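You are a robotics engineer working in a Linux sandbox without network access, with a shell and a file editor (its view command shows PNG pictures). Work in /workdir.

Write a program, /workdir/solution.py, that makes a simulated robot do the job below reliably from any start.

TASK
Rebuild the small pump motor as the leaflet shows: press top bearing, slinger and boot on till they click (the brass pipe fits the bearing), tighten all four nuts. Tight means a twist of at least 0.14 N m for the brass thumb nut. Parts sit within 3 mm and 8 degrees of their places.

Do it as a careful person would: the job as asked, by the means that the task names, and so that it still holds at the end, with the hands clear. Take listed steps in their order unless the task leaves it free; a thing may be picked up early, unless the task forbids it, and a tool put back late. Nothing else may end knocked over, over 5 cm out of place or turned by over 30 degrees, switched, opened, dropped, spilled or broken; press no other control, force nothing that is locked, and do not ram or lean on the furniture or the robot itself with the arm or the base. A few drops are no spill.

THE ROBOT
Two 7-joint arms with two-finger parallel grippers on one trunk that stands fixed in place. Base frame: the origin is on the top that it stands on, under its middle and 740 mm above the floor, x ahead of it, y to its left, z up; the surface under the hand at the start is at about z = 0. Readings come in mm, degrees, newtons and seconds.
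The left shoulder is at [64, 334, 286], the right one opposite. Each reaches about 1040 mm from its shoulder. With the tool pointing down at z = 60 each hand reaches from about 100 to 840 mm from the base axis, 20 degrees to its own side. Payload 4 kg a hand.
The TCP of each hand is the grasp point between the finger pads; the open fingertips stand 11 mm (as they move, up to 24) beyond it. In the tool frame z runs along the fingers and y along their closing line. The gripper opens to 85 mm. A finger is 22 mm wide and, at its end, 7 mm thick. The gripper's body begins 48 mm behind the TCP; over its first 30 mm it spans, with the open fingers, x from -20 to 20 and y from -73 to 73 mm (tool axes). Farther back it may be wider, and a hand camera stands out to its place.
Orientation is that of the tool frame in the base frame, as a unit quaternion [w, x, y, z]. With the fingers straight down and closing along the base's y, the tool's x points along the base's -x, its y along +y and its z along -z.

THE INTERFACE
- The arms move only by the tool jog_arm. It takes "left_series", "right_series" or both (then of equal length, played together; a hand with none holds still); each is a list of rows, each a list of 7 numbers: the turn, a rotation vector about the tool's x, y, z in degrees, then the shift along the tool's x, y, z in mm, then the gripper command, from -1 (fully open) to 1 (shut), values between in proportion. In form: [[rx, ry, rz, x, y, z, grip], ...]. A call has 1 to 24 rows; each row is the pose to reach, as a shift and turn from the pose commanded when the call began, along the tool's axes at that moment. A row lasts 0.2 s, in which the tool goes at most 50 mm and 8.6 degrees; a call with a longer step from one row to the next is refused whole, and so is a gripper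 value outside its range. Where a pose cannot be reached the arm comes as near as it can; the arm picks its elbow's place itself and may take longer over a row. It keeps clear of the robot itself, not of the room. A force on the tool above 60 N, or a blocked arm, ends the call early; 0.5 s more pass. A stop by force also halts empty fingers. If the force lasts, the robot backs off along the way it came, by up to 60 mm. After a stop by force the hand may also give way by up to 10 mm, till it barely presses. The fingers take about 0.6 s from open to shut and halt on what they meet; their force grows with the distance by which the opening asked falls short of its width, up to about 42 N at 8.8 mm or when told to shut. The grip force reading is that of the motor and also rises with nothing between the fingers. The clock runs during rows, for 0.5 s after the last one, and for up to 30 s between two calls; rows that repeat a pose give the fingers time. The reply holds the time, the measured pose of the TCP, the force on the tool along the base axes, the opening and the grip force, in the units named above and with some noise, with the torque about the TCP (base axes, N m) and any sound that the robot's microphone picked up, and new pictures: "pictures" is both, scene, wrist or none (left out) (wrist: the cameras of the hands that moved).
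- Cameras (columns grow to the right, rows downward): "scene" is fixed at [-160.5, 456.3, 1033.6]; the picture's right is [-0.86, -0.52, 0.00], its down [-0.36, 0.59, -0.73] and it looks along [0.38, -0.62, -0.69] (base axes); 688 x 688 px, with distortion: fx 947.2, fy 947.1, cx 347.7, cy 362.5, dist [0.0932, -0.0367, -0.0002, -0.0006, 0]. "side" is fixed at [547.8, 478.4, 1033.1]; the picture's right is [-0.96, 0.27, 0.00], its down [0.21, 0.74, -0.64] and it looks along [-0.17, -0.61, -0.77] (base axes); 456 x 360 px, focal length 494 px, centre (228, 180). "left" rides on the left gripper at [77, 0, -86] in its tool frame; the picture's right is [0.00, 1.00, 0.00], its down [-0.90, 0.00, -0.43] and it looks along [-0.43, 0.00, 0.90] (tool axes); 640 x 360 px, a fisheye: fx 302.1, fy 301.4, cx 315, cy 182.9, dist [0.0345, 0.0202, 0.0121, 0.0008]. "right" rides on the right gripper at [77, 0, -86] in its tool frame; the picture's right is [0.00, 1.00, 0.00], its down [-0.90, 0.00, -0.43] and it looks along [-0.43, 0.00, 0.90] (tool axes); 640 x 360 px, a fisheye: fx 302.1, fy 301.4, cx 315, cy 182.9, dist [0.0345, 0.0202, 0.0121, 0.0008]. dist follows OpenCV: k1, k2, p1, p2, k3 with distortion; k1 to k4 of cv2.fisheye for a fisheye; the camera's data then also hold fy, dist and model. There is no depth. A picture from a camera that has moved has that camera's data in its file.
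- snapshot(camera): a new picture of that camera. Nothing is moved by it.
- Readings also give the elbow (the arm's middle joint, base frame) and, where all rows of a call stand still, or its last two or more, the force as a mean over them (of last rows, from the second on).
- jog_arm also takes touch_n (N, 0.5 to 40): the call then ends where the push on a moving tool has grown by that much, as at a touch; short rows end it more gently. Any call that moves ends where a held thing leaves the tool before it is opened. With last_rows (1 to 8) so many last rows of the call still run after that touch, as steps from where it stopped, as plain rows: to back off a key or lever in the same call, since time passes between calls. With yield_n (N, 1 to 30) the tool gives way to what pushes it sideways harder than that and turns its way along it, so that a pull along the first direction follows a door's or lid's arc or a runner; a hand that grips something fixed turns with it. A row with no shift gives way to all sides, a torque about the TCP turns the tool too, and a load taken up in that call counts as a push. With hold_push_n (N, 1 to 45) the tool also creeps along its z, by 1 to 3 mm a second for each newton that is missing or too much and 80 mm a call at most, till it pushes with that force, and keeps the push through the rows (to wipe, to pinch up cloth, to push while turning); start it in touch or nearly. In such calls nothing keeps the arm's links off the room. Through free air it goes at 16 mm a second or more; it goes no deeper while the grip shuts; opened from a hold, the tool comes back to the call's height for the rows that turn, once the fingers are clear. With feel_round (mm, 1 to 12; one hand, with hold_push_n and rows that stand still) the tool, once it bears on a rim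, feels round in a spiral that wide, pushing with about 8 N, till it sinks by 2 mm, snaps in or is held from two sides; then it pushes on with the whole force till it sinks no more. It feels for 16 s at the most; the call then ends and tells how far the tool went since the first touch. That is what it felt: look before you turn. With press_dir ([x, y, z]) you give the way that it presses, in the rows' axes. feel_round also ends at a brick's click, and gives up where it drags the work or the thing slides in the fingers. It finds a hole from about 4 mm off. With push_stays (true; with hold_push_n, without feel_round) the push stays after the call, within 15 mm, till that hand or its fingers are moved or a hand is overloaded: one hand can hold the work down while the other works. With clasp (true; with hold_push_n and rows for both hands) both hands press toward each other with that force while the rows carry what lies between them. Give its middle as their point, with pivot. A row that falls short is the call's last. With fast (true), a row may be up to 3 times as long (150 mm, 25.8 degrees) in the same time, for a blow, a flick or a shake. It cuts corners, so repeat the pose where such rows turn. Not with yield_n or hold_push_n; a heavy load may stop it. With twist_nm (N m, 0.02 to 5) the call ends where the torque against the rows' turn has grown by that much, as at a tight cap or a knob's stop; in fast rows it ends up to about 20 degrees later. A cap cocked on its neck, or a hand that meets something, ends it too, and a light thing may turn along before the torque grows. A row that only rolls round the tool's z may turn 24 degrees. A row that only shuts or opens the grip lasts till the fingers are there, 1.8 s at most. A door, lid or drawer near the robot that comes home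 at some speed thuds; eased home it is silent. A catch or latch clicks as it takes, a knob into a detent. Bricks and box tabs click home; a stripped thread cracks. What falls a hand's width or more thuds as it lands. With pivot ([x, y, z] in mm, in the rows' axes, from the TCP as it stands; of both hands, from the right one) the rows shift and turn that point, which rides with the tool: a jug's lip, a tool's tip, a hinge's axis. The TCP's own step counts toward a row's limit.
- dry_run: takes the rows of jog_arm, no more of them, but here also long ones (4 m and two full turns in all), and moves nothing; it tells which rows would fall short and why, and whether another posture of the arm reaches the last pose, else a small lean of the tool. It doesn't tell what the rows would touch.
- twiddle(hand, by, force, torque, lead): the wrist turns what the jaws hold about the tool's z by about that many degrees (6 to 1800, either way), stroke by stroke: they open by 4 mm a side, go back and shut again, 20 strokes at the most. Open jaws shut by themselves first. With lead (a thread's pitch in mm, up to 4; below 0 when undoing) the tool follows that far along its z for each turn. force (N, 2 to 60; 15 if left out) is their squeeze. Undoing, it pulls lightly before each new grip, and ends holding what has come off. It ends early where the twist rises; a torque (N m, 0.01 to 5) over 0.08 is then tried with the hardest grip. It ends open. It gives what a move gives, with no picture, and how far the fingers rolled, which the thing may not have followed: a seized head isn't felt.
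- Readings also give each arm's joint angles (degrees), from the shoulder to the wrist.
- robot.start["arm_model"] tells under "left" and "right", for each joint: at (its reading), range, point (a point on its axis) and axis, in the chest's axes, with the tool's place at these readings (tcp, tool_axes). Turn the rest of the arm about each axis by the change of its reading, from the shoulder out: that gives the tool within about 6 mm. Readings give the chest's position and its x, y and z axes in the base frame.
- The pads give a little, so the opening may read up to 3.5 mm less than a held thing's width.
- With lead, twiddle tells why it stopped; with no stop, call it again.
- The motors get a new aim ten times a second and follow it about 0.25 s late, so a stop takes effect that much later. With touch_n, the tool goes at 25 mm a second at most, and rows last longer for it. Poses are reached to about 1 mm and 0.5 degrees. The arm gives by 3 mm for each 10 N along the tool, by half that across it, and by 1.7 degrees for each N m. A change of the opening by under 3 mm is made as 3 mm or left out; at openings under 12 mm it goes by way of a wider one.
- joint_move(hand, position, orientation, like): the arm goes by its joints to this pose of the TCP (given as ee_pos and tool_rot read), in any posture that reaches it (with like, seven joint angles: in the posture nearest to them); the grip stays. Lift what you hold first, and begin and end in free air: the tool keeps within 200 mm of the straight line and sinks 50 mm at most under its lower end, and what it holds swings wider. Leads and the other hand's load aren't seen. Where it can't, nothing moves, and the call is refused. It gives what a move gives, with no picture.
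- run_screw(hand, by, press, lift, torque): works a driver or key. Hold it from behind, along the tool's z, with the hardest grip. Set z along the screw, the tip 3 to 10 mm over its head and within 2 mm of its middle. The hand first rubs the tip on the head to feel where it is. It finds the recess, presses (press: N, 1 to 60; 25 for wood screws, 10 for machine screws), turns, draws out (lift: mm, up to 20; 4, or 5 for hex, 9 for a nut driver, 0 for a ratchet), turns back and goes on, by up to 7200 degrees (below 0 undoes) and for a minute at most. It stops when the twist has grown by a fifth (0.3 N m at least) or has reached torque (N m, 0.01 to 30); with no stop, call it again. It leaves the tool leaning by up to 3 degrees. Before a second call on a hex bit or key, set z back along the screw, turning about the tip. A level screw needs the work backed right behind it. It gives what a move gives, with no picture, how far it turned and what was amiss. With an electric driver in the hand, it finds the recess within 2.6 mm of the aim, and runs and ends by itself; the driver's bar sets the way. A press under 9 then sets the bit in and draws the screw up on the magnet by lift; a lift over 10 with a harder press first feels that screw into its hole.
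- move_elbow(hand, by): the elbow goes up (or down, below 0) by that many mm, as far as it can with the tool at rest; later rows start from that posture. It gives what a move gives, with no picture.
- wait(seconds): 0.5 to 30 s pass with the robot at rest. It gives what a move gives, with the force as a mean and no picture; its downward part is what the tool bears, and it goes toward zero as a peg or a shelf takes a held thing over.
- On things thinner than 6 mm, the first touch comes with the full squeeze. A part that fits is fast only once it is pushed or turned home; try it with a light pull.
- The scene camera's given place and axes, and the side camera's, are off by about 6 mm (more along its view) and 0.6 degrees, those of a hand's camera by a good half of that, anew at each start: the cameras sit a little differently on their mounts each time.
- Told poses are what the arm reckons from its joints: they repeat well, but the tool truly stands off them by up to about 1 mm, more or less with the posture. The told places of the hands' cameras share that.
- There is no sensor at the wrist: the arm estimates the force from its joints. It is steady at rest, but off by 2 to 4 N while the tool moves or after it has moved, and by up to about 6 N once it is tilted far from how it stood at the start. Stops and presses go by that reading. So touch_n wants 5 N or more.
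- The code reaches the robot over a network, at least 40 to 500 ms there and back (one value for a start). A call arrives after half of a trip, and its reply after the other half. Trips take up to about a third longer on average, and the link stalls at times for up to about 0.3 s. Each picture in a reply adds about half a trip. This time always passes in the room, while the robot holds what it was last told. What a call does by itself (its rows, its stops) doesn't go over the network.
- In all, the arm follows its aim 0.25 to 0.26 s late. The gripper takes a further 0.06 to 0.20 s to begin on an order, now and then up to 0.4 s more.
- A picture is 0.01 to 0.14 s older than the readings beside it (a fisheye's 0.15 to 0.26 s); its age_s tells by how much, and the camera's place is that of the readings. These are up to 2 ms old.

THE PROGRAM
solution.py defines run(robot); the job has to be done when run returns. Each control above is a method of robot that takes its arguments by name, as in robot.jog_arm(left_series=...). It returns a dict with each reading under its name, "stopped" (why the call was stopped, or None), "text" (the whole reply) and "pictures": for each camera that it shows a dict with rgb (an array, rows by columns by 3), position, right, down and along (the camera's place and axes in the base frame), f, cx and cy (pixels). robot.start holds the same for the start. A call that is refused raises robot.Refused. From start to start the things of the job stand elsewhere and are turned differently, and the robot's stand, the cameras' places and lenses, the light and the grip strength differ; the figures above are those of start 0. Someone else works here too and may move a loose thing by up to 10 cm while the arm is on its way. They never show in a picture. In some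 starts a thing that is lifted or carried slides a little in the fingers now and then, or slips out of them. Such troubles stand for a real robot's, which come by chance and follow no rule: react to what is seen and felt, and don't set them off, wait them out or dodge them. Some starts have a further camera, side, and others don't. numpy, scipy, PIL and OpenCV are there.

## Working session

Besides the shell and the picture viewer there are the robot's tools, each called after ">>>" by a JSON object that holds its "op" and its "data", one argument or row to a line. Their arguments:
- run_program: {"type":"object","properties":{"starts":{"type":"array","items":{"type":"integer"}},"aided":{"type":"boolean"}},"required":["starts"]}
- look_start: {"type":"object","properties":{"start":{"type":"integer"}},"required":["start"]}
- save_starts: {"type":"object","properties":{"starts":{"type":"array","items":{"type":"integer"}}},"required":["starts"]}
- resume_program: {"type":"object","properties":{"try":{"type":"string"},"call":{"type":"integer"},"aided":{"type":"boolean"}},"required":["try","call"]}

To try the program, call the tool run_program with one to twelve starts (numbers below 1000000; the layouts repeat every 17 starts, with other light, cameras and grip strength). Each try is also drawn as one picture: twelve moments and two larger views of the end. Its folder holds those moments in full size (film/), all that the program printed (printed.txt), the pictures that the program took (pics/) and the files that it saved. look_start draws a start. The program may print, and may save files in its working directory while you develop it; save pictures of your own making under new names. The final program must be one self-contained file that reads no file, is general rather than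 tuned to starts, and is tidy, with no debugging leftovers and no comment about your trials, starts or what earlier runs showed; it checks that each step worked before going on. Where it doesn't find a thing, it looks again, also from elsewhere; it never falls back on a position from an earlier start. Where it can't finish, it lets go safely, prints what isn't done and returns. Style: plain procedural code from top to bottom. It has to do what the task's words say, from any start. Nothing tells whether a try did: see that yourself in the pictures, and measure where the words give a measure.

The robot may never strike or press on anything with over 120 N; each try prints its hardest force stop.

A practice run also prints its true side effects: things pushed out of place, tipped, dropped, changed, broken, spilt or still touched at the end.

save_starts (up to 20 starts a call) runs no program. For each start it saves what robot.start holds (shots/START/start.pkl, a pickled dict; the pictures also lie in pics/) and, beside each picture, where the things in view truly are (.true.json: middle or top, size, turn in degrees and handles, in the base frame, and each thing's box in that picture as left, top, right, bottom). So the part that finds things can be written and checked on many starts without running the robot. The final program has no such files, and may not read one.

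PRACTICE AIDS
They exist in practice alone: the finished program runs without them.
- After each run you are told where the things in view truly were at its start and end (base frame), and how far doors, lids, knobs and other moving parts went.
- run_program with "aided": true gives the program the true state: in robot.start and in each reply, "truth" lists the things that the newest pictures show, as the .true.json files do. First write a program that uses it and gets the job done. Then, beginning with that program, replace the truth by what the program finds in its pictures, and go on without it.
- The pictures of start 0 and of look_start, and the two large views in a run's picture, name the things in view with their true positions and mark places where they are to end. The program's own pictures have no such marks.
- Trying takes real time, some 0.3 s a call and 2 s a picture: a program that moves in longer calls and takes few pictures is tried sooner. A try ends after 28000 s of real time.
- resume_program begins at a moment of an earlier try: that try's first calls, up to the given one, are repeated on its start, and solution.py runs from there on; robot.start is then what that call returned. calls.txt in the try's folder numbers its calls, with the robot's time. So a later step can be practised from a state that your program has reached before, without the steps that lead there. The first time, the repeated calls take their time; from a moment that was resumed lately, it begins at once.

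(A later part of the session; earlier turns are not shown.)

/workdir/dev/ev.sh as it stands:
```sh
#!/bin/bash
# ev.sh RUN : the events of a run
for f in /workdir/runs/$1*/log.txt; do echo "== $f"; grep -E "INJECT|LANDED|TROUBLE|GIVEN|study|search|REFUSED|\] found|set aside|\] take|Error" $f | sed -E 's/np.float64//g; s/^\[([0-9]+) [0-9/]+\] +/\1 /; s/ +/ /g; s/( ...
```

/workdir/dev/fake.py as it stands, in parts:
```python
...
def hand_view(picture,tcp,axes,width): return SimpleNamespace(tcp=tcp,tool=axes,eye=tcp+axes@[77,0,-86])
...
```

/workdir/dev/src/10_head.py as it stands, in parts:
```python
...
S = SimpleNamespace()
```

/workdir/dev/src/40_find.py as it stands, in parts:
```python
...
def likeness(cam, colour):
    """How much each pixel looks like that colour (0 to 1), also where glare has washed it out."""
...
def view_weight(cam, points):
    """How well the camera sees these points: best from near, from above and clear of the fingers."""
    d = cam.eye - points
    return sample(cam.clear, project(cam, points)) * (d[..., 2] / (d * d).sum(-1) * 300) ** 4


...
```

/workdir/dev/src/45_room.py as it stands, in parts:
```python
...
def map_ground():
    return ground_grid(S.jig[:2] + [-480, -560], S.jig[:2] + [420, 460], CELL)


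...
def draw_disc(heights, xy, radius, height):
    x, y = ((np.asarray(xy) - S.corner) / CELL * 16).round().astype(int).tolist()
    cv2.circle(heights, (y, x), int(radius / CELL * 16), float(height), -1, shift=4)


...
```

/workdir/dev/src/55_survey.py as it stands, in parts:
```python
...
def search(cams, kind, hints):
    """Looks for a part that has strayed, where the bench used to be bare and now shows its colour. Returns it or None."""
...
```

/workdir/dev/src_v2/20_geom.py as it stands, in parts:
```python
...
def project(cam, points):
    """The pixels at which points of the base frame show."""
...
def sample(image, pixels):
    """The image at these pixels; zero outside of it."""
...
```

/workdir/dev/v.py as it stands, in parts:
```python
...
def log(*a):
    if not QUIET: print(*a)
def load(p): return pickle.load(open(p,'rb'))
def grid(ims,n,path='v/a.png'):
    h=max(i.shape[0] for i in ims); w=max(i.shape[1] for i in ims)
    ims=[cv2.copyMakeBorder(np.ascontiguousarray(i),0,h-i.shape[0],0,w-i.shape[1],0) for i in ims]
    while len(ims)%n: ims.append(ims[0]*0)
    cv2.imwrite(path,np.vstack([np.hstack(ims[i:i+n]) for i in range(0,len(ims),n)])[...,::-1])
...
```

```bash
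cd /workdir && awk '/^\[14[4-9] |^\[15[0-9] /' runs/028_start11/log.txt | cut -c1-250; grep "] found" runs/028_start11/log.txt | head -3 | cut -c1-1200; cat runs/028_start11/printed.txt | tail
```

```text
[144 300/448]     jog_a  [ 380.7 -233.   135.3    0.     0. ] w 45.0 g0 F [ 0.3  0.3 -0.7] 
[144 300/448]     picture 42 2
[144 300/448] inspect bearing 0.81 0.81 -4 1.0
[144 300/448] === step 3 after call 144 fit the stator
[144 300/448] travel [ 215.8 -502.8  150.   180.     0. ] [[380.0, -233.0, 165.0], [216.0, -503.0, 205.0]]
[145 301/449]     jog_a  [ 380.2 -233.   165.3    0.     0. ] w 45.0 g0 F [ 0.5  0.7 -1.1] 
[146 308/457]     joint  [ 215.7 -503.2  204.5  180.    -0. ] w 45.0 g0 F [ 1.3  0.6 -0.1] 
[147 309/458]     jog_a  [ 215.7 -503.   149.6  180.    -0. ] w 45.0 g0 F [0.4 0.4 1.2] 
[148 310/461]     jog_a  [ 215.6 -502.8  150.5  180.    -0. ] w 84.9 g0 F [0.7 0.5 0.5] 
[148 310/461]     picture 43 3
[148 310/461] nameplate 180.5 5.0
[148 310/461] take stator [ 275.8 -502.8   67.9  360.5    0. ] 85
[148 310/461] travel [ 275.8 -502.8  158.9  360.5    0. ] [[216.0, -503.0, 205.0], [276.0, -503.0, 159.0]]
[149 312/463]     jog_a  [ 215.9 -502.3  205.2  180.    -0. ] w 84.9 g0 F [ 0.2 -0.5 -0.7] 
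[150 321/471]     joint  [ 276.1 -502.4  159.2    0.5   -0. ] w 84.9 g0 F [-0.5 -0.7 -0.4] 
[151 322/474]     jog_a  [ 276.  -502.4  159.2    0.5   -0. ] w 84.9 g0 F [-0.5 -0.7 -0.4] 
[151 322/474]     picture 44 3
[151 322/474] pinpoint stator [0.7 0. ] 0.32 0.64
[151 322/474]    fit [-0.1 -0.4 -0. ] 0.34
[152 323/475]     jog_a  [ 276.2 -503.5   96.8    0.5   -0. ] w 84.9 g0 F [-0.6  0.9  1.1] 
[153 325/477]     jog_a {'touch_n': 9} [ 276.6 -503.1   88.2    0.5   -0. ] w 84.9 g0 F [-1.7  0.6 -0.2] stopped in row 5 : TOUCH
[153 325/477] TROUBLE the hand met something 
[154 326/477]     jog_a  [ 276.6 -503.1   88.2    0.5   -0. ] w 84.9 g0 F [-1.8  0.5 -0.2] 
[155 327/478]     jog_a {'touch_n': 15} [ 276.4 -503.2   95.     0.5   -0. ] w 84.9 g0 F [-1.5  0.4 -0.8] 
[155 327/479] travel [ 440.4 -202.7  300.     0.     0. ] [[276.0, -503.0, 95.0], [440.0, -203.0, 300.0]]
[156 330/481]     joint  [ 440.4 -202.3  300.5    0.    -0. ] w 84.9 g0 F [-0.3 -0.7 -0.1] 
[157 332/484]     jog_a  [ 440.4 -202.7  300.1    0.    -0. ] w 84.9 g0 F [-0.3 -0.8 -0.2] 
[157 332/484]     picture 45 3
[157 332/484] travel [ 440.4 -382.7  300.     0.     0. ] [[440.0, -203.0, 300.0], [440.0, -383.0, 300.0]]
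[158 334/486]     joint  [ 440.5 -383.4  300.5    0.    -0. ] w 84.9 g0 F [ 0.   1.5 -0.1] 
[159 335/488]     jog_a  [ 440.6 -382.9  300.3    0.    -0. ] w 84.9 g0 F [0.  1.6 0. ] 
[159 335/488]     picture 46 3
[159 335/488] travel [ 440.4 -562.7  300.     0.     0. ] [[440.0, -383.0, 300.0], [440.0, -563.0, 300.0]]
[23 57/100] found 20 of 20 [('stator', [276.0, -503.0], np.float64(0.38)), ('bell', [396.0, -659.0], np.float64(0.33)), ('fan', [191.0, -702.0], np.float64(0.33)), ('pipe', [472.0, -367.0], np.float64(0.55)), ('nut', [481.0, -287.0], np.float64(0.54)), ('spacer', [282.0, -199.0], np.float64(0.47)), ('spacer', [190.0, -466.0], np.float64(0.45)), ('spacer', [490.0, -562.0], np.float64(0.44)), ('spacer', [336.0, -435.0], np.float64(0.44)), ('sleeve', [236.0, -308.0], np.float64(0.42)), ('nut', [405.0, -428.0], np.float64(0.42)), ('spring', [499.0, -469.0], np.float64(0.38)), ('bearing', [221.0, -180.0], np.float64(0.37)), ('boot', [115.0, -421.0], np.float64(0.37)), ('rotor', [90.0, -562.0], np.float64(0.33)), ('capacitor', [253.0, -373.0], np.float64(0.32)), ('nut', [246.0, -571.0], np.float64(0.29)), ('slinger', [160.0, -530.0], np.float64(0.27)), ('bearing', [154.0, -207.0], np.float64(0.25)), ('nut', [153.0, -589.0], np.float64(0.21))]
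[120 241/368] found 19 of 19 [('stator', [276.0, -503.0], np.float64(0.39)), ('bell', [396.0, -659.0], np.float64(0.34)), ('fan', [191.0, -702.0], np.float64(0.32)), ('spacer', [490.0, -561.0], np.float64(0.5)), ('bearing', [278.0, -122.0], np.float64(0.48)), ('pipe', [473.0, -366.0], np.float64(0.48)), ('spacer', [190.0, -466.0], np.float64(0.43)), ('spacer', [336.0, -436.0], np.float64(0.42)), ('nut', [482.0, -287.0], np.float64(0.42)), ('spacer', [282.0, -199.0], np.float64(0.41)), ('bearing', [350.0, -363.0], np.float64(0.4)), ('nut', [406.0, -428.0], np.float64(0.39)), ('boot', [115.0, -421.0], np.float64(0.38)), ('sleeve', [237.0, -309.0], np.float64(0.34)), ('rotor', [90.0, -562.0], np.float64(0.33)), ('capacitor', [253.0, -373.0], np.float64(0.32)), ('nut', [246.0, -571.0], np.float64(0.3)), ('slinger', [160.0, -531.0], np.float64(0.27)), ('nut', [153.0, -589.0], np.float64(0.22))]
[169 357/520] found 18 of 18 [('stator', [276.0, -503.0], np.float64(0.39)), ('bell', [396.0, -659.0], np.float64(0.34)), ('fan', [191.0, -702.0], np.float64(0.33)), ('pipe', [473.0, -366.0], np.float64(0.49)), ('spacer', [490.0, -561.0], np.float64(0.48)), ('spacer', [190.0, -466.0], np.float64(0.44)), ('spacer', [336.0, -436.0], np.float64(0.44)), ('nut', [482.0, -287.0], np.float64(0.43)), ('spacer', [282.0, -199.0], np.float64(0.42)), ('bearing', [350.0, -364.0], np.float64(0.4)), ('boot', [115.0, -421.0], np.float64(0.39)), ('nut', [406.0, -428.0], np.float64(0.38)), ('rotor', [90.0, -563.0], np.float64(0.34)), ('sleeve', [237.0, -309.0], np.float64(0.33)), ('capacitor', [253.0, -373.0], np.float64(0.32)), ('nut', [246.0, -571.0], np.float64(0.29)), ('slinger', [160.0, -531.0], np.float64(0.27)), ('nut', [153.0, -589.0], np.float64(0.22))]
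```

View /workdir/runs/028_start11/film.png

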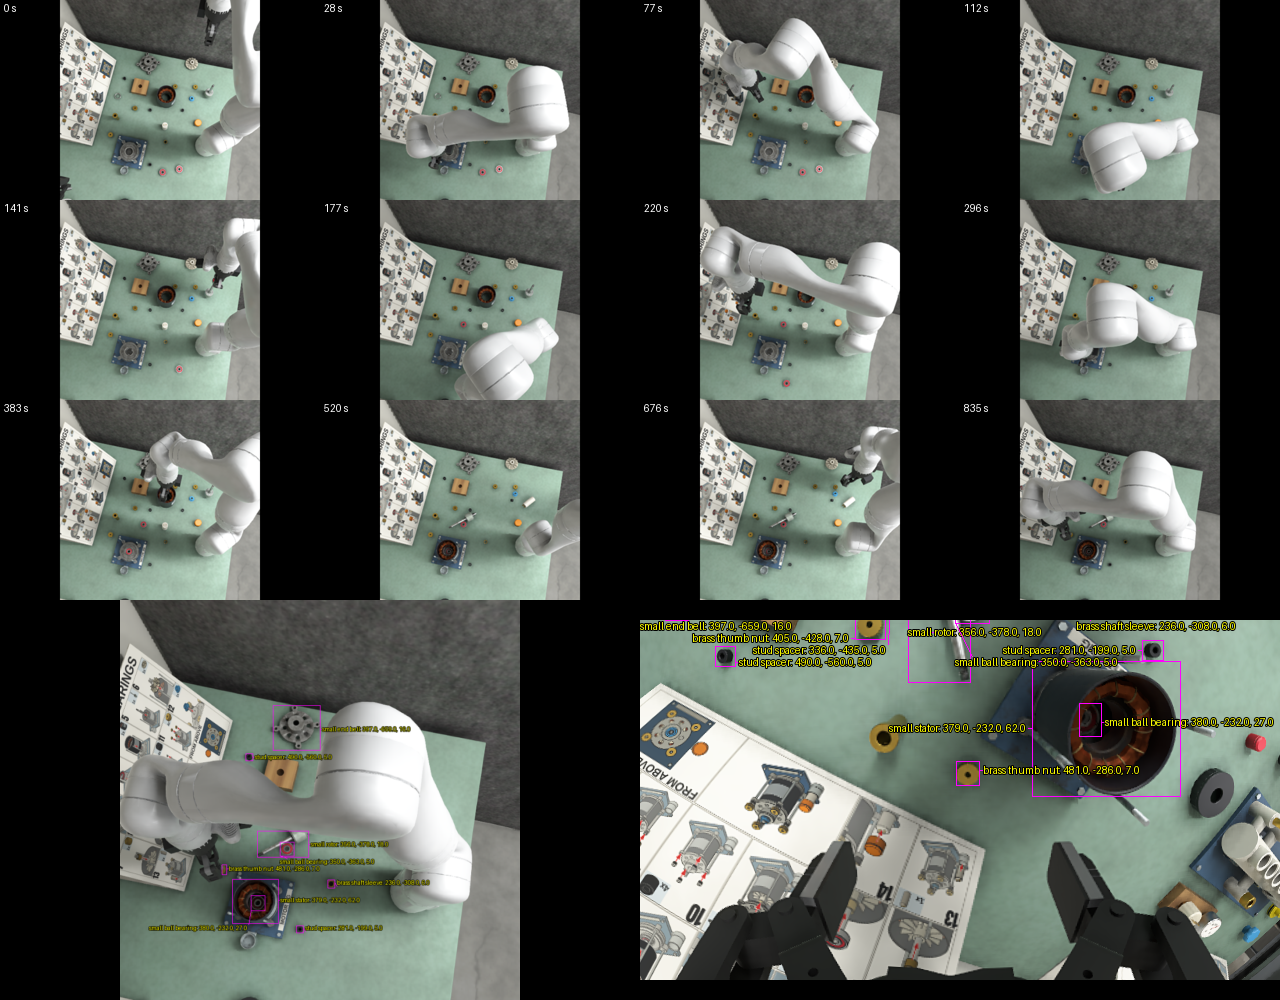

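```bash
cd /workdir && dev/ev.sh 028_start7 0 250 | head -50; grep -n "travel" runs/028_start7/log.txt | grep None | head -12 | cut -c1-150
```

```text
== /workdir/runs/028_start7/log.txt
127 INJECT rotor at [ 43. -155.] z 294 fitted 3
130 LANDED rotor [ 5. -91. 21.] tilt 86 yaw 25.0 [-9.0, 52.0]
130 TROUBLE injected drop of the rotor 
145 found 16 of 17
145 search rotor [([-6.0, -324.0], 90, (0.08)), ([392.0, -368.0], 90, (0.07)), ([-2.0, -493.0], 124, (0.05)), ([591.0, -201.0], 0, (0.0))]
150 study rotor [ -5.7 -324.2] 2 [([-56.3, -269.7], 90, 298, (0.04), (0.46)), ([-50.3, -328.6], 26, 344, (0.04), (0.36)), ([-50.8, -331.6], 28, 335, (0.03), (0.34))]
150 search fan [([351.0, -367.0], 0, (0.32)), ([351.0, -366.0], 0, (0.29)), ([-49.0, -221.0], 54, (0.07)), ([-47.0, -457.0], 50, (0.06)), ([598.0, -185.0], 0, (0.0))]
157 study fan [ 350.8 -366.9] 3 [([351.3, -365.9], 0, 0, (0.22), (2.44)), ([351.8, -366.4], 180, 0, (0.11), (1.29)), ([347.7, -360.7], 150, 122, (0.06), (0.61))]
172 found 16 of 17
172 search rotor [([-37.0, -702.0], 90, (0.11)), ([-4.0, -419.0], 123, (0.08)), ([690.0, -161.0], 122, (0.07)), ([-7.0, -323.0], 90, (0.05))]
177 study rotor [ -37.5 -701.9] 2 [([-33.1, -701.4], 90, 91, (0.05), (0.66)), ([-50.4, -718.3], 29, 112, (0.03), (0.34)), ([-46.5, -717.8], 29, 98, (0.03), (0.31))]
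177 TROUBLE no way leads to where the hand has to go 
194 found 15 of 17
194 search rotor [([-38.0, -702.0], 90, (0.11)), ([-6.0, -325.0], 90, (0.1)), ([-3.0, -494.0], 123, (0.05)), ([587.0, -203.0], 0, (0.0))]
199 study rotor [ -38. -701.9] 2 [([-44.0, -701.9], 90, 91, (0.04), (0.53)), ([-50.4, -718.8], 30, 116, (0.03), (0.26)), ([-89.1, -717.8], 27, 81, (0.03), (0.26))]
203 study rotor [ -5.7 -325.2] 2 [([21.6, -330.2], 90, 250, (0.04), (0.53)), ([7.2, -334.6], 26, 164, (0.04), (0.47)), ([5.2, -333.1], 28, 162, (0.04), (0.44))]
203 search spacer [([294.0, -157.0], 46, (0.23)), ([294.0, -157.0], 44, (0.23)), ([232.0, 88.0], 60, (0.22)), ([-57.0, -651.0], 56, (0.21)), ([-58.0, -700.0], 56, (0.18)), ([399.0, -723.0], 65, (0.17)), ([383.0, -117.0], 60, (0.09))]
212 study spacer [ 294.3 -157.3] 3 [([291.6, -155.7], 0, 0, (0.53), (4.15)), ([292.1, -154.6], 90, 219, (0.27), (2.09)), ([292.1, -154.6], 90, 39, (0.27), (2.09))]
212 search spacer [([232.0, 88.0], 60, (0.22)), ([-57.0, -651.0], 56, (0.21)), ([-58.0, -700.0], 56, (0.18)), ([399.0, -723.0], 65, (0.17)), ([383.0, -117.0], 60, (0.09))]
219 study spacer [232. 88.1] 3 [([236.7, 75.5], 90, 219, (0.12), (0.91)), ([236.7, 75.5], 90, 39, (0.12), (0.91)), ([236.8, 75.5], 90, 39, (0.12), (0.91))]
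222 study spacer [ -56.9 -650.9] 1 [([-57.3, -645.4], 67, 183, (0.23), (0.97)), ([-59.5, -637.2], 90, 273, (0.08), (0.42)), ([-59.5, -637.2], 90, 93, (0.08), (0.42))]
237 found 16 of 17
237 search rotor [([-7.0, -415.0], 120, (0.06)), ([691.0, -160.0], 122, (0.06)), ([-4.0, -324.0], 90, (0.06)), ([-36.0, -621.0], 68, (0.06))]
239 TROUBLE the rotor was not found 
239 GIVEN UP rotor
285:[145 325/505] travel [ -77.2 -149.1  160.4   10.     0. ] None
291:[148 367/539] travel [-190.5 -284.2  160.4  270.     0. ] None
353:[177 512/777] travel [ 379.5 -233.1  220.     0.     0. ] None
356:[178 524/788] travel [ 439.5 -203.1  300.     0.     0. ] None
397:[199 612/931] travel [-165.7 -224.4  160.4  250.     0. ] None
398:[199 612/933] travel [  52.1 -145.2  160.4  -30.     0. ] None
```

```bash
cd /workdir && cat dev/t25.py; ls dev; cat dev/fake.py | head -80
```

```text
exec(open('dev/v.py').read())
import re,os
from multiprocessing import Pool
QUIET=True
def seat_of(i):
    s=STEPS[i]
    return (s[2],s[3] if s[3] is not None else (0,0),s[6]) if s[1] is fit else None
def new(cam,kind,xy,seat):
    out=[]
    for z in seat+np.arange(-8,26,2):
        foot=on_jig(*xy,z); sh=disc_grid(1.5,0.5)
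        edges=part_outline(kind,cam.eye-foot)
        edges=in_view(cam,placed(edges[edges[:,2]>height_of(kind)-(5 if kind=='fan' else 25)],foot,np.eye(3)))
        e=edge_score(cam,edges,sh)
        inner,outer,_,top,colour=[t for t in SHAPES[kind] if t[4]][-1 if kind=='fan' else 0]
        pts=in_view(cam,np.vstack([circle(*foot[:2],foot[2]+top,inner+s*(outer-inner),24)[:,:3] for s in (.3,.7)]))
        c=shifted(cam,likeness(cam,colour),pts,sh).mean(1) if len(pts) else 0*e
        out.append((e.max(),c[e.argmax()]))
    return np.array(out)
def one(d):
    L=open(d+'/log.txt').read().splitlines(); out=[]
    for j,l in enumerate(L):
        m=re.search(r'inspect (\w+) (\S+)',l)
        if not m: continue
        n,step=map(int,re.search(r'picture (\d+) (\d+)',L[j-1]).groups())
        if step==20 or float(m.group(2))<0.27 and d.endswith('025_start10'): continue
        cam=pic(d[5:]+'/',n) if 0 else None
        v=load(f'{d}/p{n:03d}.pkl'); S.mount=v['mount']; S.jig=v['jig']; S.jig_yaw=v['jig_yaw']; S.bench=S.jig[2]; cam=hand_view(v,v['tcp'],v['R'],v['width'])
        nxt=[i for i in range(step+1,len(STEPS)) if seat_of(i)][:1]
        for i,pos in [(step,1)]+[(k,0) for k in nxt]+[(step+4,0)]*(12<=step<16):
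            kind,xy,seat=seat_of(i); r=new(cam,kind,xy,seat); k=3+r[3:6,0].argmax()
            im=crop(cam,on_jig(*xy,seat+height_of(kind)),max(20,radius_of(kind)*1.2),150).copy(); cv2.putText(im,'%s %d'%(d[7:].replace('start',''),n),(2,12),0,.45,(255,255,0)); cv2.putText(im,'%.2f %.2f %.2f'%(*r[k],r[:,0].max()),(2,145),0,.45,(255,255,0))
            out.append((kind+str(i)*(kind=='bearing'),pos,*r[k],r[:,0].max(),im))
    return out
if __name__=='__main__':
    R=sum(Pool(2).map(one,sorted(glob.glob('runs/02[45]_start*'))),[]); ims=[]
    for k in sorted({r[0] for r in R}):
        T=sorted([r for r in R if r[0]==k and r[1]],key=lambda r:r[2]*r[3]); F=sorted([r for r in R if r[0]==k and not r[1]],key=lambda r:-r[2]*r[3])
        print('%10s pos'%k,len(T),[np.round(t[2:5],2).tolist() for t in T[:3]],'minratio %.2f'%min(t[2]/t[4] for t in T),'neg',[np.round(t[2:5],2).tolist() for t in F[:3]])
        ims+=([r[5] for r in T]+[T[0][5]*0]*4)[:4]+([r[5] for r in F]+[T[0][5]*0]*4)[:4]
    grid(ims,8)
base.py
build.py
cal007.pkl
drops.pkl
drops.py
e1.py
e2.py
e3.py
e4.py
e5.py
e6.py
e7.py
e8.py
e9.py
ev.sh
exp1.py
exp2.py
exp3.py
fake.py
fake2.py
fit0.py
fit1.py
kin.py
lg.sh
m0.py
old_main.py
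prof.py
src
src_v1
src_v2
state007.pkl
stats.py
sub.py
t1.py
t10.py
t11.py
t12.py
t13.py
t14.py
t15.py
t16.py
t17.py
t18.py
t19.py
t2.py
t20.py
t21.py
t22.py
t23.py
t24.py
t25.py
t3.py
t4.py
t5.py
t6.py
t7.py
t7b.py
t8.py
t9.py
tr.sh
u.py
v.py
# offline logic test: python3 dev/fake.py [layouts]
exec(open('dev/v.py').read())
import copy,os
QUIET=not os.environ.get('V')
def states():
    out={}
    for d in sorted(glob.glob('runs/02[23]_start*')):
        out[int(d.split('start')[1])%17]=load(d+'/state_0.pkl')
    ref=out[0]
    for s,o in load('dev/state007.pkl').items():
        if s not in out:
            n=copy.deepcopy(ref); n.update({k:o[k] for k in ('heights','wall','jig','jig_yaw','bench','loose','corner')})
            for p in n['loose']: p.tight=False; p.yaw=0.
            for p in n['loose']:
                if p.kind=='stator': p.yaw=[t['yaw'] for t in truth(s) if 'stator' in t['name']][0]+180
            out[s]=n
    for o in out.values():
        o['heights'][o['heights']==11]=8
        o.update(refused=[],let_down=[],home=None,bare=None)
        for p in o['loose']: p.tilt=0
        vars(S).update(o); draw_disc(o['heights'],(0,0),50,999)
    return dict(sorted(out.items()))
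class Fake:
    class Refused(Exception): pass
    def __init__(s,q):
        s.q=q; s.p,s.R=arm_points(q)[:2]; s.w=85; s.t=0; s.n=0; s.pics=0; s.jm=0; s.short=[]
    def reply(s,**k):
        s.n+=1; x,y,z,w=Rotation.from_matrix(s.R).as_quat()
        return {'right_ee_pos':s.p.tolist(),'right_tool_rot':[w,x,y,z],'right_width':s.w,'right_ft_force':[0,0,0],'right_joint angles':s.q.tolist(),'stopped':None,'pictures':{'right':None},'time_s':s.t,**k}
    def track(s):
        for i in range(40):
            tcp,axes,points,joints=arm_points(s.q)
            e=np.r_[(s.p-tcp)/300,Rotation.from_matrix(s.R@axes.T).as_rotvec()]
            if abs(e).max()<1e-3: break
            J=np.vstack([np.cross(joints,tcp-points).T/300,joints.T]); st=J.T@np.linalg.solve(J@J.T+1e-4*np.eye(6),e)
            s.q=np.clip(s.q+np.degrees(st)*min(1,.2/abs(st).max()),*S.arm.range.T)
        else: s.short.append((STEP[0],s.p.round().tolist(),s.q.round().tolist(),round(abs(e[:3]).max()*300,1),round(abs(e[3:]).max()*57,1)))
        if arm_points(s.q)[2][[3,5],1].min()<S.wall+50: s.short.append(('wall',STEP[0]))
    def jog_arm(s,right_series,pictures,**k):
        assert 1<=len(right_series)<=24
        rows=np.array(right_series); d=np.diff(np.vstack([np.zeros(7),rows]),axis=0)
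        assert np.linalg.norm(d[:,3:6],axis=1).max()<=50 and np.linalg.norm(d[:,:3],axis=1).max()<=8.6
        r=rows[-1]; s.p=s.p+s.R@r[3:6]; s.R=s.R@Rotation.from_rotvec(r[:3],degrees=True).as_matrix(); s.track()
        w=(1-r[6])*42.5
        s.w=w if w>0 else (2*KIND[0] if KIND[0] else 0)
        s.t+=0.2*len(rows)+1; s.pics+=pictures!='none'
        return s.reply(heard='snap')
    def joint_move(s,hand,position,orientation,like):
        s.t+=abs(np.array(like)-s.q).max()/20+1; s.jm+=1
        s.q=np.array(like); s.p=np.array(position); w,x,y,z=orientation; s.R=Rotation.from_quat([x,y,z,w]).as_matrix(); return s.reply()
    def twiddle(s,hand,by,lead,torque):
        turn=-100 if s.q[6]>0 else 100
        s.R=s.R@spin(-turn); s.q[6]+=turn; s.track(); s.w=33
        if by<1700: return s.reply(**{'fingers rolled':min(by,850)})
        s.tw=getattr(s,'tw',0)+1
        return s.reply(**{'fingers rolled':500 if s.tw<5 else 3,'stopped':'the torque asked for'})
KIND=[None]; STEP=[0]; EV=[]
def note(*a): pass
def keep(*a): pass
def versus_truth(): pass
def hand_view(picture,tcp,axes,width): return SimpleNamespace(tcp=tcp,tool=axes,eye=tcp+axes@[77,0,-86])
def pinpoint(cam,part): return True
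def gauge(cam,slide): pass
def blank_out(*a): pass
def examine(cams,kind,xy): return resting(kind,xy)
def nameplate(cams,xy): return [p.yaw for p in S.loose if p.kind=='stator'][0],0,0
def in_view(cam,e): return e
def edge_score(*a): return np.array([1.])
def find_tip(cam): pass
def map_bench(cams): pass
def find_parts(*a): return S.loose
_close=close_on
def close_on(part): KIND[0]=span_of(part,here()[3])/2; return _close(part)
def shifted(*a): return np.ones((1,1))
def likeness(*a): pass
_press=press_top
def press_top(*a):
    KIND[0]=None
    global jog
    j=jog
```

```bash
cd /workdir && sed -n '340,362p' runs/028_start7/log.txt | cut -c1-200; sed -n '80,140p' dev/fake.py; cat dev/sub.py; sed -n '170,182p' runs/028_start7/calls.txt | cut -c1-300
```

```text
[172 471/683]     picture 54 4
[172 471/690] found 16 of 17 [('fan', [352.0, -366.0], np.float64(0.4)), ('bell', [330.0, -655.0], np.float64(0.34)), ('bearing', [470.0, -364.0], np.float64(0.6)), ('pipe', [406.0, -458.0], np.float6
[172 471/731] search rotor [([-37.0, -702.0], 90, np.float64(0.11)), ([-4.0, -419.0], 123, np.float64(0.08)), ([690.0, -161.0], 122, np.float64(0.07)), ([-7.0, -323.0], 90, np.float64(0.05))]
[172 471/732] travel [ 122.5 -601.1  160.4  -70.     0. ] [[180.0, -533.0, 260.0], [122.0, -601.0, 160.0]]
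[173 504/755]     joint  [ 122.1 -600.6  160.1  -70.    -0. ] w 84.9 g0 F [2.5 0.7 1.2] 
[174 505/758]     jog_a  [ 122.4 -600.7  160.5  -70.    -0. ] w 84.9 g0 F [2.7 0.7 1.2] 
[174 505/758]     picture 55 4
[174 505/758] travel [-197.5 -601.1  160.4  250.     0. ] [[122.0, -601.0, 160.0], [-88.0, -544.0, 137.0], [-197.0, -601.0, 160.0]]
[175 508/761]     joint  [ -87.3 -544.4  137.8 -107.    -0. ] w 84.9 g0 F [2.7 1.7 0.7] 
[176 510/763]     joint  [-197.2 -601.   159.7 -110.    -0. ] w 84.9 g0 F [ 2.5  2.1 -0.3] 
[177 512/765]     jog_a  [-197.  -601.   159.8 -110.    -0. ] w 84.9 g0 F [ 2.4  2.3 -0.5] 
[177 512/765]     picture 56 4
[177 512/773] study rotor [ -37.5 -701.9] 2 [([-33.1, -701.4], 90, 91, np.float64(0.05), np.float64(0.66)), ([-50.4, -718.3], 29, 112, np.float64(0.03), np.float64(0.34)), ([-46.5, -717.8], 29, 98, np
[177 512/777] travel [ 379.5 -233.1  220.     0.     0. ] None
[177 512/777] TROUBLE no way leads to where the hand has to go 
[178 524/784]     jog_a  [-197.1 -601.   159.8 -110.    -0. ] w 84.9 g0 F [ 2.4  2.4 -0.6] 
[178 524/788] travel [ 439.5 -203.1  300.     0.     0. ] None
[178 524/792] travel [ 439.5 -383.1  300.     0.     0. ] [[-197.0, -601.0, 205.0], [-80.0, -616.0, 240.0], [23.0, -600.0, 222.0], [170.0, -566.0, 137.0], [440.0, -383.0, 300.0]]
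[179 529/795]     jog_a  [-197.6 -601.1  205.5 -110.    -0. ] w 84.9 g0 F [0.8 0.7 0.1] 
[180 531/797]     joint  [ -78.9 -616.   240.4  -93.7   -0. ] w 84.9 g0 F [1.5 1.4 0.3] 
[181 533/799]     joint  [  23.1 -600.1  221.7  -80.6   -0. ] w 84.9 g0 F [1.9 0.8 0.5] 
[182 535/801]     joint  [ 170.1 -565.8  137.6  -51.4   -0. ] w 84.9 g0 F [0.7 1.2 0.7] 
[183 539/803]     joint  [ 439.4 -382.5  300.     0.    -0. ] w 84.9 g0 F [1.1 0.1 1.4] 
    j=jog
    def jj(pose,**k): return j(raised(pose,6) if k.get('touch_n')==5 else pose,**k)
    jog=jj
    try: return _press(*a)
    finally: jog=j
_tight=is_tight
def is_tight(r): _tight(r); return TIGHT
_aside=set_aside
def set_aside(**k): EV.append('%s:%s(%d)'%(STEP[0],S.held.kind,held_lean())); return _aside(**k)
_route=find_route
ROUTES=[]
def find_route(room,goal,least):
    r=_route(room,goal,least); ROUTES.append(0 if r is None else len(r)); return r
if __name__=='__main__':
  for s,st in states().items():
    if sys.argv[1:] and str(s) not in sys.argv[1:]: continue
    vars(S).clear(); vars(S).update(copy.deepcopy(st)); TIGHT=s%2; EV.clear(); ROUTES.clear()
    pose=np.array([*(S.jig[:2]+[-130,30]),300,0,0]); S.robot=F=Fake(posture(pose)); S.reply=F.reply(); S.aim,S.aim_axes=tool(); t0=time.time(); ok='OK'
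    for i,step in enumerate(STEPS):
        STEP[0]=i; log('===',step[0])
        try: step[1](*step[2:])
        except Trouble as e: ok='FAIL %s: %s'%(step[0],e); break
    else:
        get_clear(); view_from([*(S.jig[:2] + [0, -60]), 300, 0, 0])
    print(s,ok,'t %.0f calls %d jm %d pics %d cpu %.0f'%(F.t,F.n,F.jm,F.pics,time.time()-t0),'noroute',ROUTES.count(0),'via',sum(r>3 for r in ROUTES),' '.join(EV),F.short[:3],flush=True)
def sub(p,a,b,n=1):
    p='/workdir/dev/src/'+p; s=open(p).read(); assert s.count(a)>=1,(p,a); open(p,'w').write(s.replace(a,b) if n==0 else s.replace(a,b,n))
def cut(f,a,b,new):
    p='/workdir/dev/src/'+f; s=open(p).read(); i=s.index(a); j=s.index(b,i) if b else len(s); open(p,'w').write(s[:i]+new+s[j:])
170 466.3 s jog_arm
171 469.5 s joint_move
172 470.8 s jog_arm
173 503.7 s joint_move
174 505.1 s jog_arm
175 508.4 s joint_move
176 510.2 s joint_move
177 511.6 s jog_arm
178 523.6 s jog_arm
179 529.2 s jog_arm
180 531.1 s joint_move
181 532.8 s joint_move
182 535.4 s joint_move
```

```bash
cd /workdir && cp -r dev/src dev/src_v3 && cat > dev/t26.py <<'E'
exec(open('dev/v.py').read())
import re,os
QUIET=True
def cams_of(d,ns):
    out=[]
    for n in ns:
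        v=load(f'{d}/p{n:03d}.pkl'); out.append(hand_view(v,v['tcp'],v['R'],v['width']))
    return out
def surveys(d):
    L=open(d+'/log.txt').read().splitlines(); pics=[]; out=[]; step=0; high=set()
    for j,l in enumerate(L):
        m=re.search(r'picture (\d+)',l)
        if m: pics.append(int(m.group(1)))
        if 'TROUBLE' in l: pics=[]
        m=re.search(r'=== step (\d+)',l)
        if m: step=int(m.group(1))
        if '] found' in l:
            found=eval(l[l.index('[(')if '[(' in l else -2:].replace('np.float64',''))
            ss=[]
            for k in L[j+1:]:
                if '] search' in k: ss.append(k.split()[3])
                if '] study' in k: ss.append('   '+re.sub(r'np.float64','',k.split('] ',1)[1])[:95])
                if '] found' in k or 'TROUBLE' in k or '] take' in k or '=== step' in k: break
            out.append((step,[n for n in pics if load(f'{d}/p{n:03d}.pkl')['tcp'][2]>250 or not out],found,ss))
    return out
def mat_seen(cams,ground):
    seen=mat=0
    for cam in cams:
        px=project(cam,ground+[0,0,1]); m=cv2.morphologyEx(np.float32(likeness(cam,'mat')>0.5)*cam.clear,cv2.MORPH_OPEN,np.ones((3,3)))
        mat=np.maximum(mat,sample(m,px)); seen=seen+(view_weight(cam,ground)>0.02)
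    return mat>0.5,seen
if __name__=='__main__':
  ims=[]
  for d in sys.argv[1:]:
    d=glob.glob(f'runs/{d}')[0]; st=load(d+'/state_0.pkl'); vars(S).update(st); sv=surveys(d); ground=map_ground()
    m0,_=mat_seen(cams_of(d,sv[0][1]),ground); m0=np.float32(m0)
    for xy,r,_ in itertools.chain(*map(footprint,S.loose)): draw_disc(m0,xy,r+5,1)
    for step,ns,found,ss in sv[1:]:
        if not ss or not ns: continue
        cams=cams_of(d,ns); m,seen=mat_seen(cams,ground)
        new=np.float32(~m&(seen>=2))*cv2.erode(m0,np.ones((3,3)))
        im=np.dstack([new*255,m0*80,(~m)*160]).astype(np.uint8)[::-1,::-1].copy()
        cv2.putText(im,'%s %d %s'%(d[5:],step,ss[0]),(2,14),0,.5,(255,255,255)); ims.append(im)
        print(d,step,ns[0],len(ns),*ss,sep='\n  ' if 0 else ' | ')
        if len(ims)>=6: break
  grid(ims[:6],3)
E
export OMP_NUM_THREADS=1; python3 dev/t26.py 028_start7 028_start11 | cut -c1-400
```

```text
runs/028_start7 | 4 | 36 | 7 | rotor |    study rotor [  -5.7 -324.2] 2 [([-56.3, -269.7], 90, 298, (0.04), (0.46)), ([-50.3, -328.6], 26 | fan |    study fan [ 350.8 -366.9] 3 [([351.3, -365.9], 0, 0, (0.22), (2.44)), ([351.8, -366.4], 180, 0,
runs/028_start7 | 4 | 36 | 14 | rotor |    study rotor [ -37.5 -701.9] 2 [([-33.1, -701.4], 90, 91, (0.05), (0.66)), ([-50.4, -718.3], 29,
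runs/028_start7 | 4 | 57 | 6 | rotor |    study rotor [ -38.  -701.9] 2 [([-44.0, -701.9], 90, 91, (0.04), (0.53)), ([-50.4, -718.8], 30, |    study rotor [  -5.7 -325.2] 2 [([21.6, -330.2], 90, 250, (0.04), (0.53)), ([7.2, -334.6], 26, 1 | spacer |    study spacer [ 294.3 -157.3] 3 [([291.6, -155.7], 0, 0, (0.53), (4.15)), ([292.1, -154.6], 90,  | spacer |    study spacer [232.   88.1] 3 [([236.7
runs/028_start7 | 4 | 57 | 13 | rotor
runs/028_start11 | 2 | 29 | 7 | bearing |    study bearing [ 277.7 -122.5] 3 [([276.8, -122.5], 0, 0, (0.54), (6.61)), ([276.3, -122.6], 90,
runs/028_start11 | 4 | 60 | 7 | rotor |    study rotor [ 623.2 -199.1] 2 [([623.2, -219.9], 90, 152, (0.06), (0.76)), ([613.3, -207.1], 32 |    study rotor [ -49.8 -370.7] 3 [([8.8, -338.4], 90, 146, (0.07), (1.04)), ([6.3, -310.2], 61, 18 | spacer |    study spacer [ 158.1 -522.8] 0 [] |    study spacer [ 593.3 -722.2] 0 [] | slinger |    study slinger [ 148.3 -557.2] 0 [] |    study slinger [417
```

View /workdir/v/a.png

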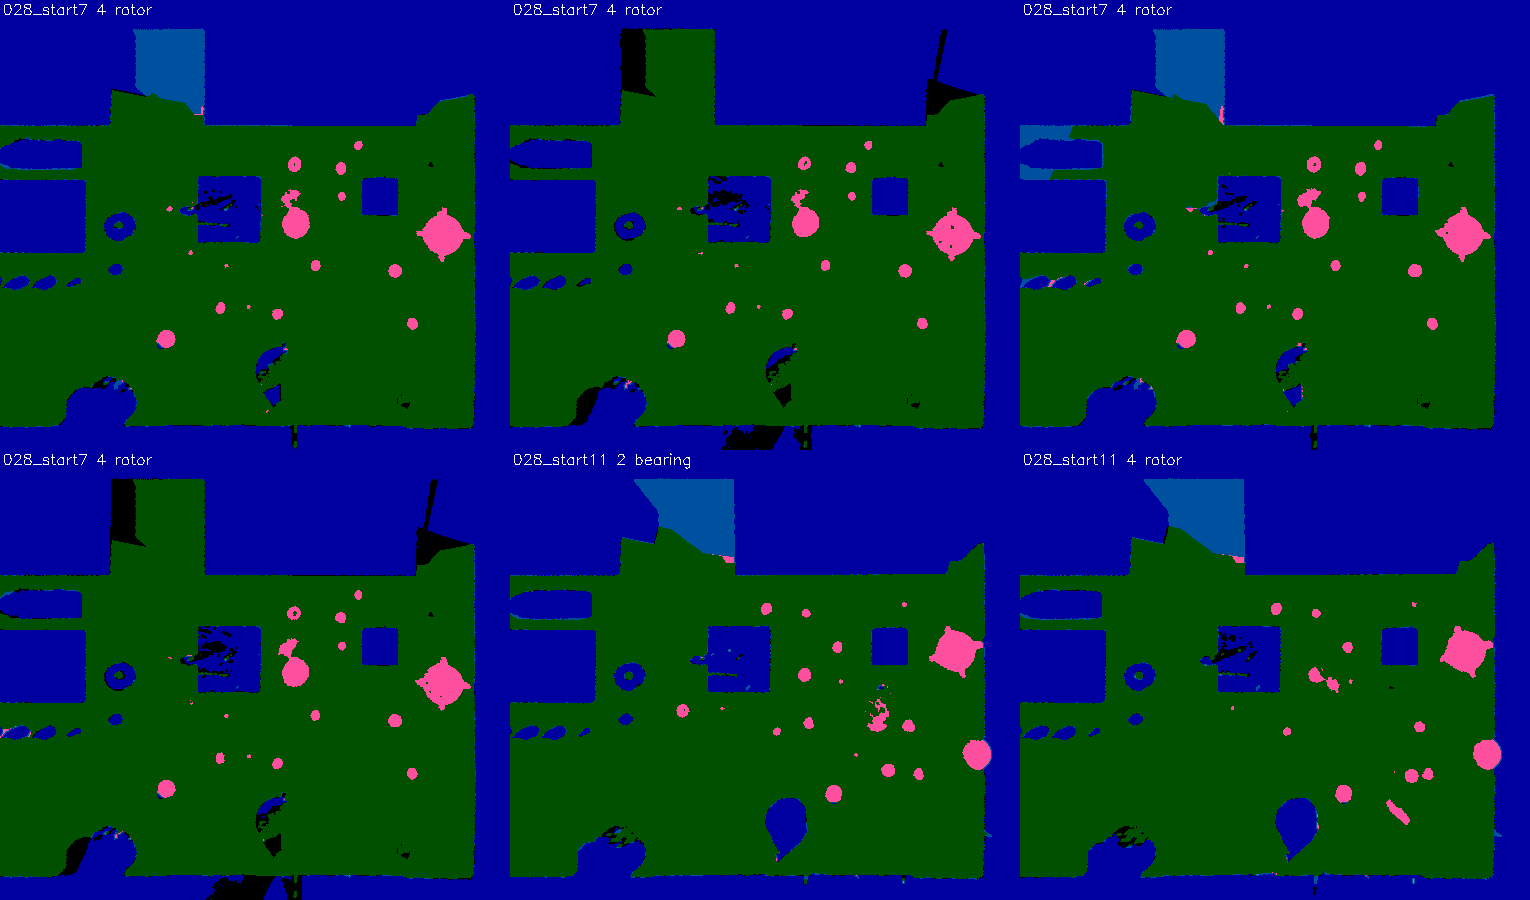

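```bash
cd /workdir && cat > dev/t27.py <<'E'
exec(open('dev/t26.py').read().split("if __name__")[0])
def cover(cams,ground,z):
    total,weight=0,0.02
    for cam in cams:
        w=view_weight(cam,ground)**0.25
        total,weight=total+w*sample(1-likeness(cam,'mat'),project(cam,ground+[0,0,z])),weight+w
    return np.float32(total/weight),weight
ims=[]
for d in sys.argv[1:]:
    d=glob.glob(f'runs/{d}')[0]; st=load(d+'/state_0.pkl'); vars(S).update(st); sv=surveys(d); ground=map_ground()
    c0,w0=cover(cams_of(d,sv[0][1]),ground,6); m0=np.float32((c0<0.5)&(w0>0.8))
    for xy,r,_ in itertools.chain(*map(footprint,S.loose)): draw_disc(m0,xy,r+8,1)
    m0=cv2.erode(m0,np.ones((3,3)))
    for step,ns,found,ss in sv[1:4]:
        if not ss or not ns: continue
        cams=cams_of(d,ns); c,w=cover(cams,ground,6)
        im=np.dstack([c*255*m0,c*255*m0,c*255]).astype(np.uint8)[::-1,::-1].copy()
        cv2.putText(im,'%s %d %s'%(d[5:],step,ss[0]),(2,14),0,.5,(255,255,255)); ims.append(im)
grid(ims[:6],3)
E
export OMP_NUM_THREADS=1; python3 dev/t27.py 028_start7 028_start11 028_start13| cut -c1-400
```

```text
(no output)
```

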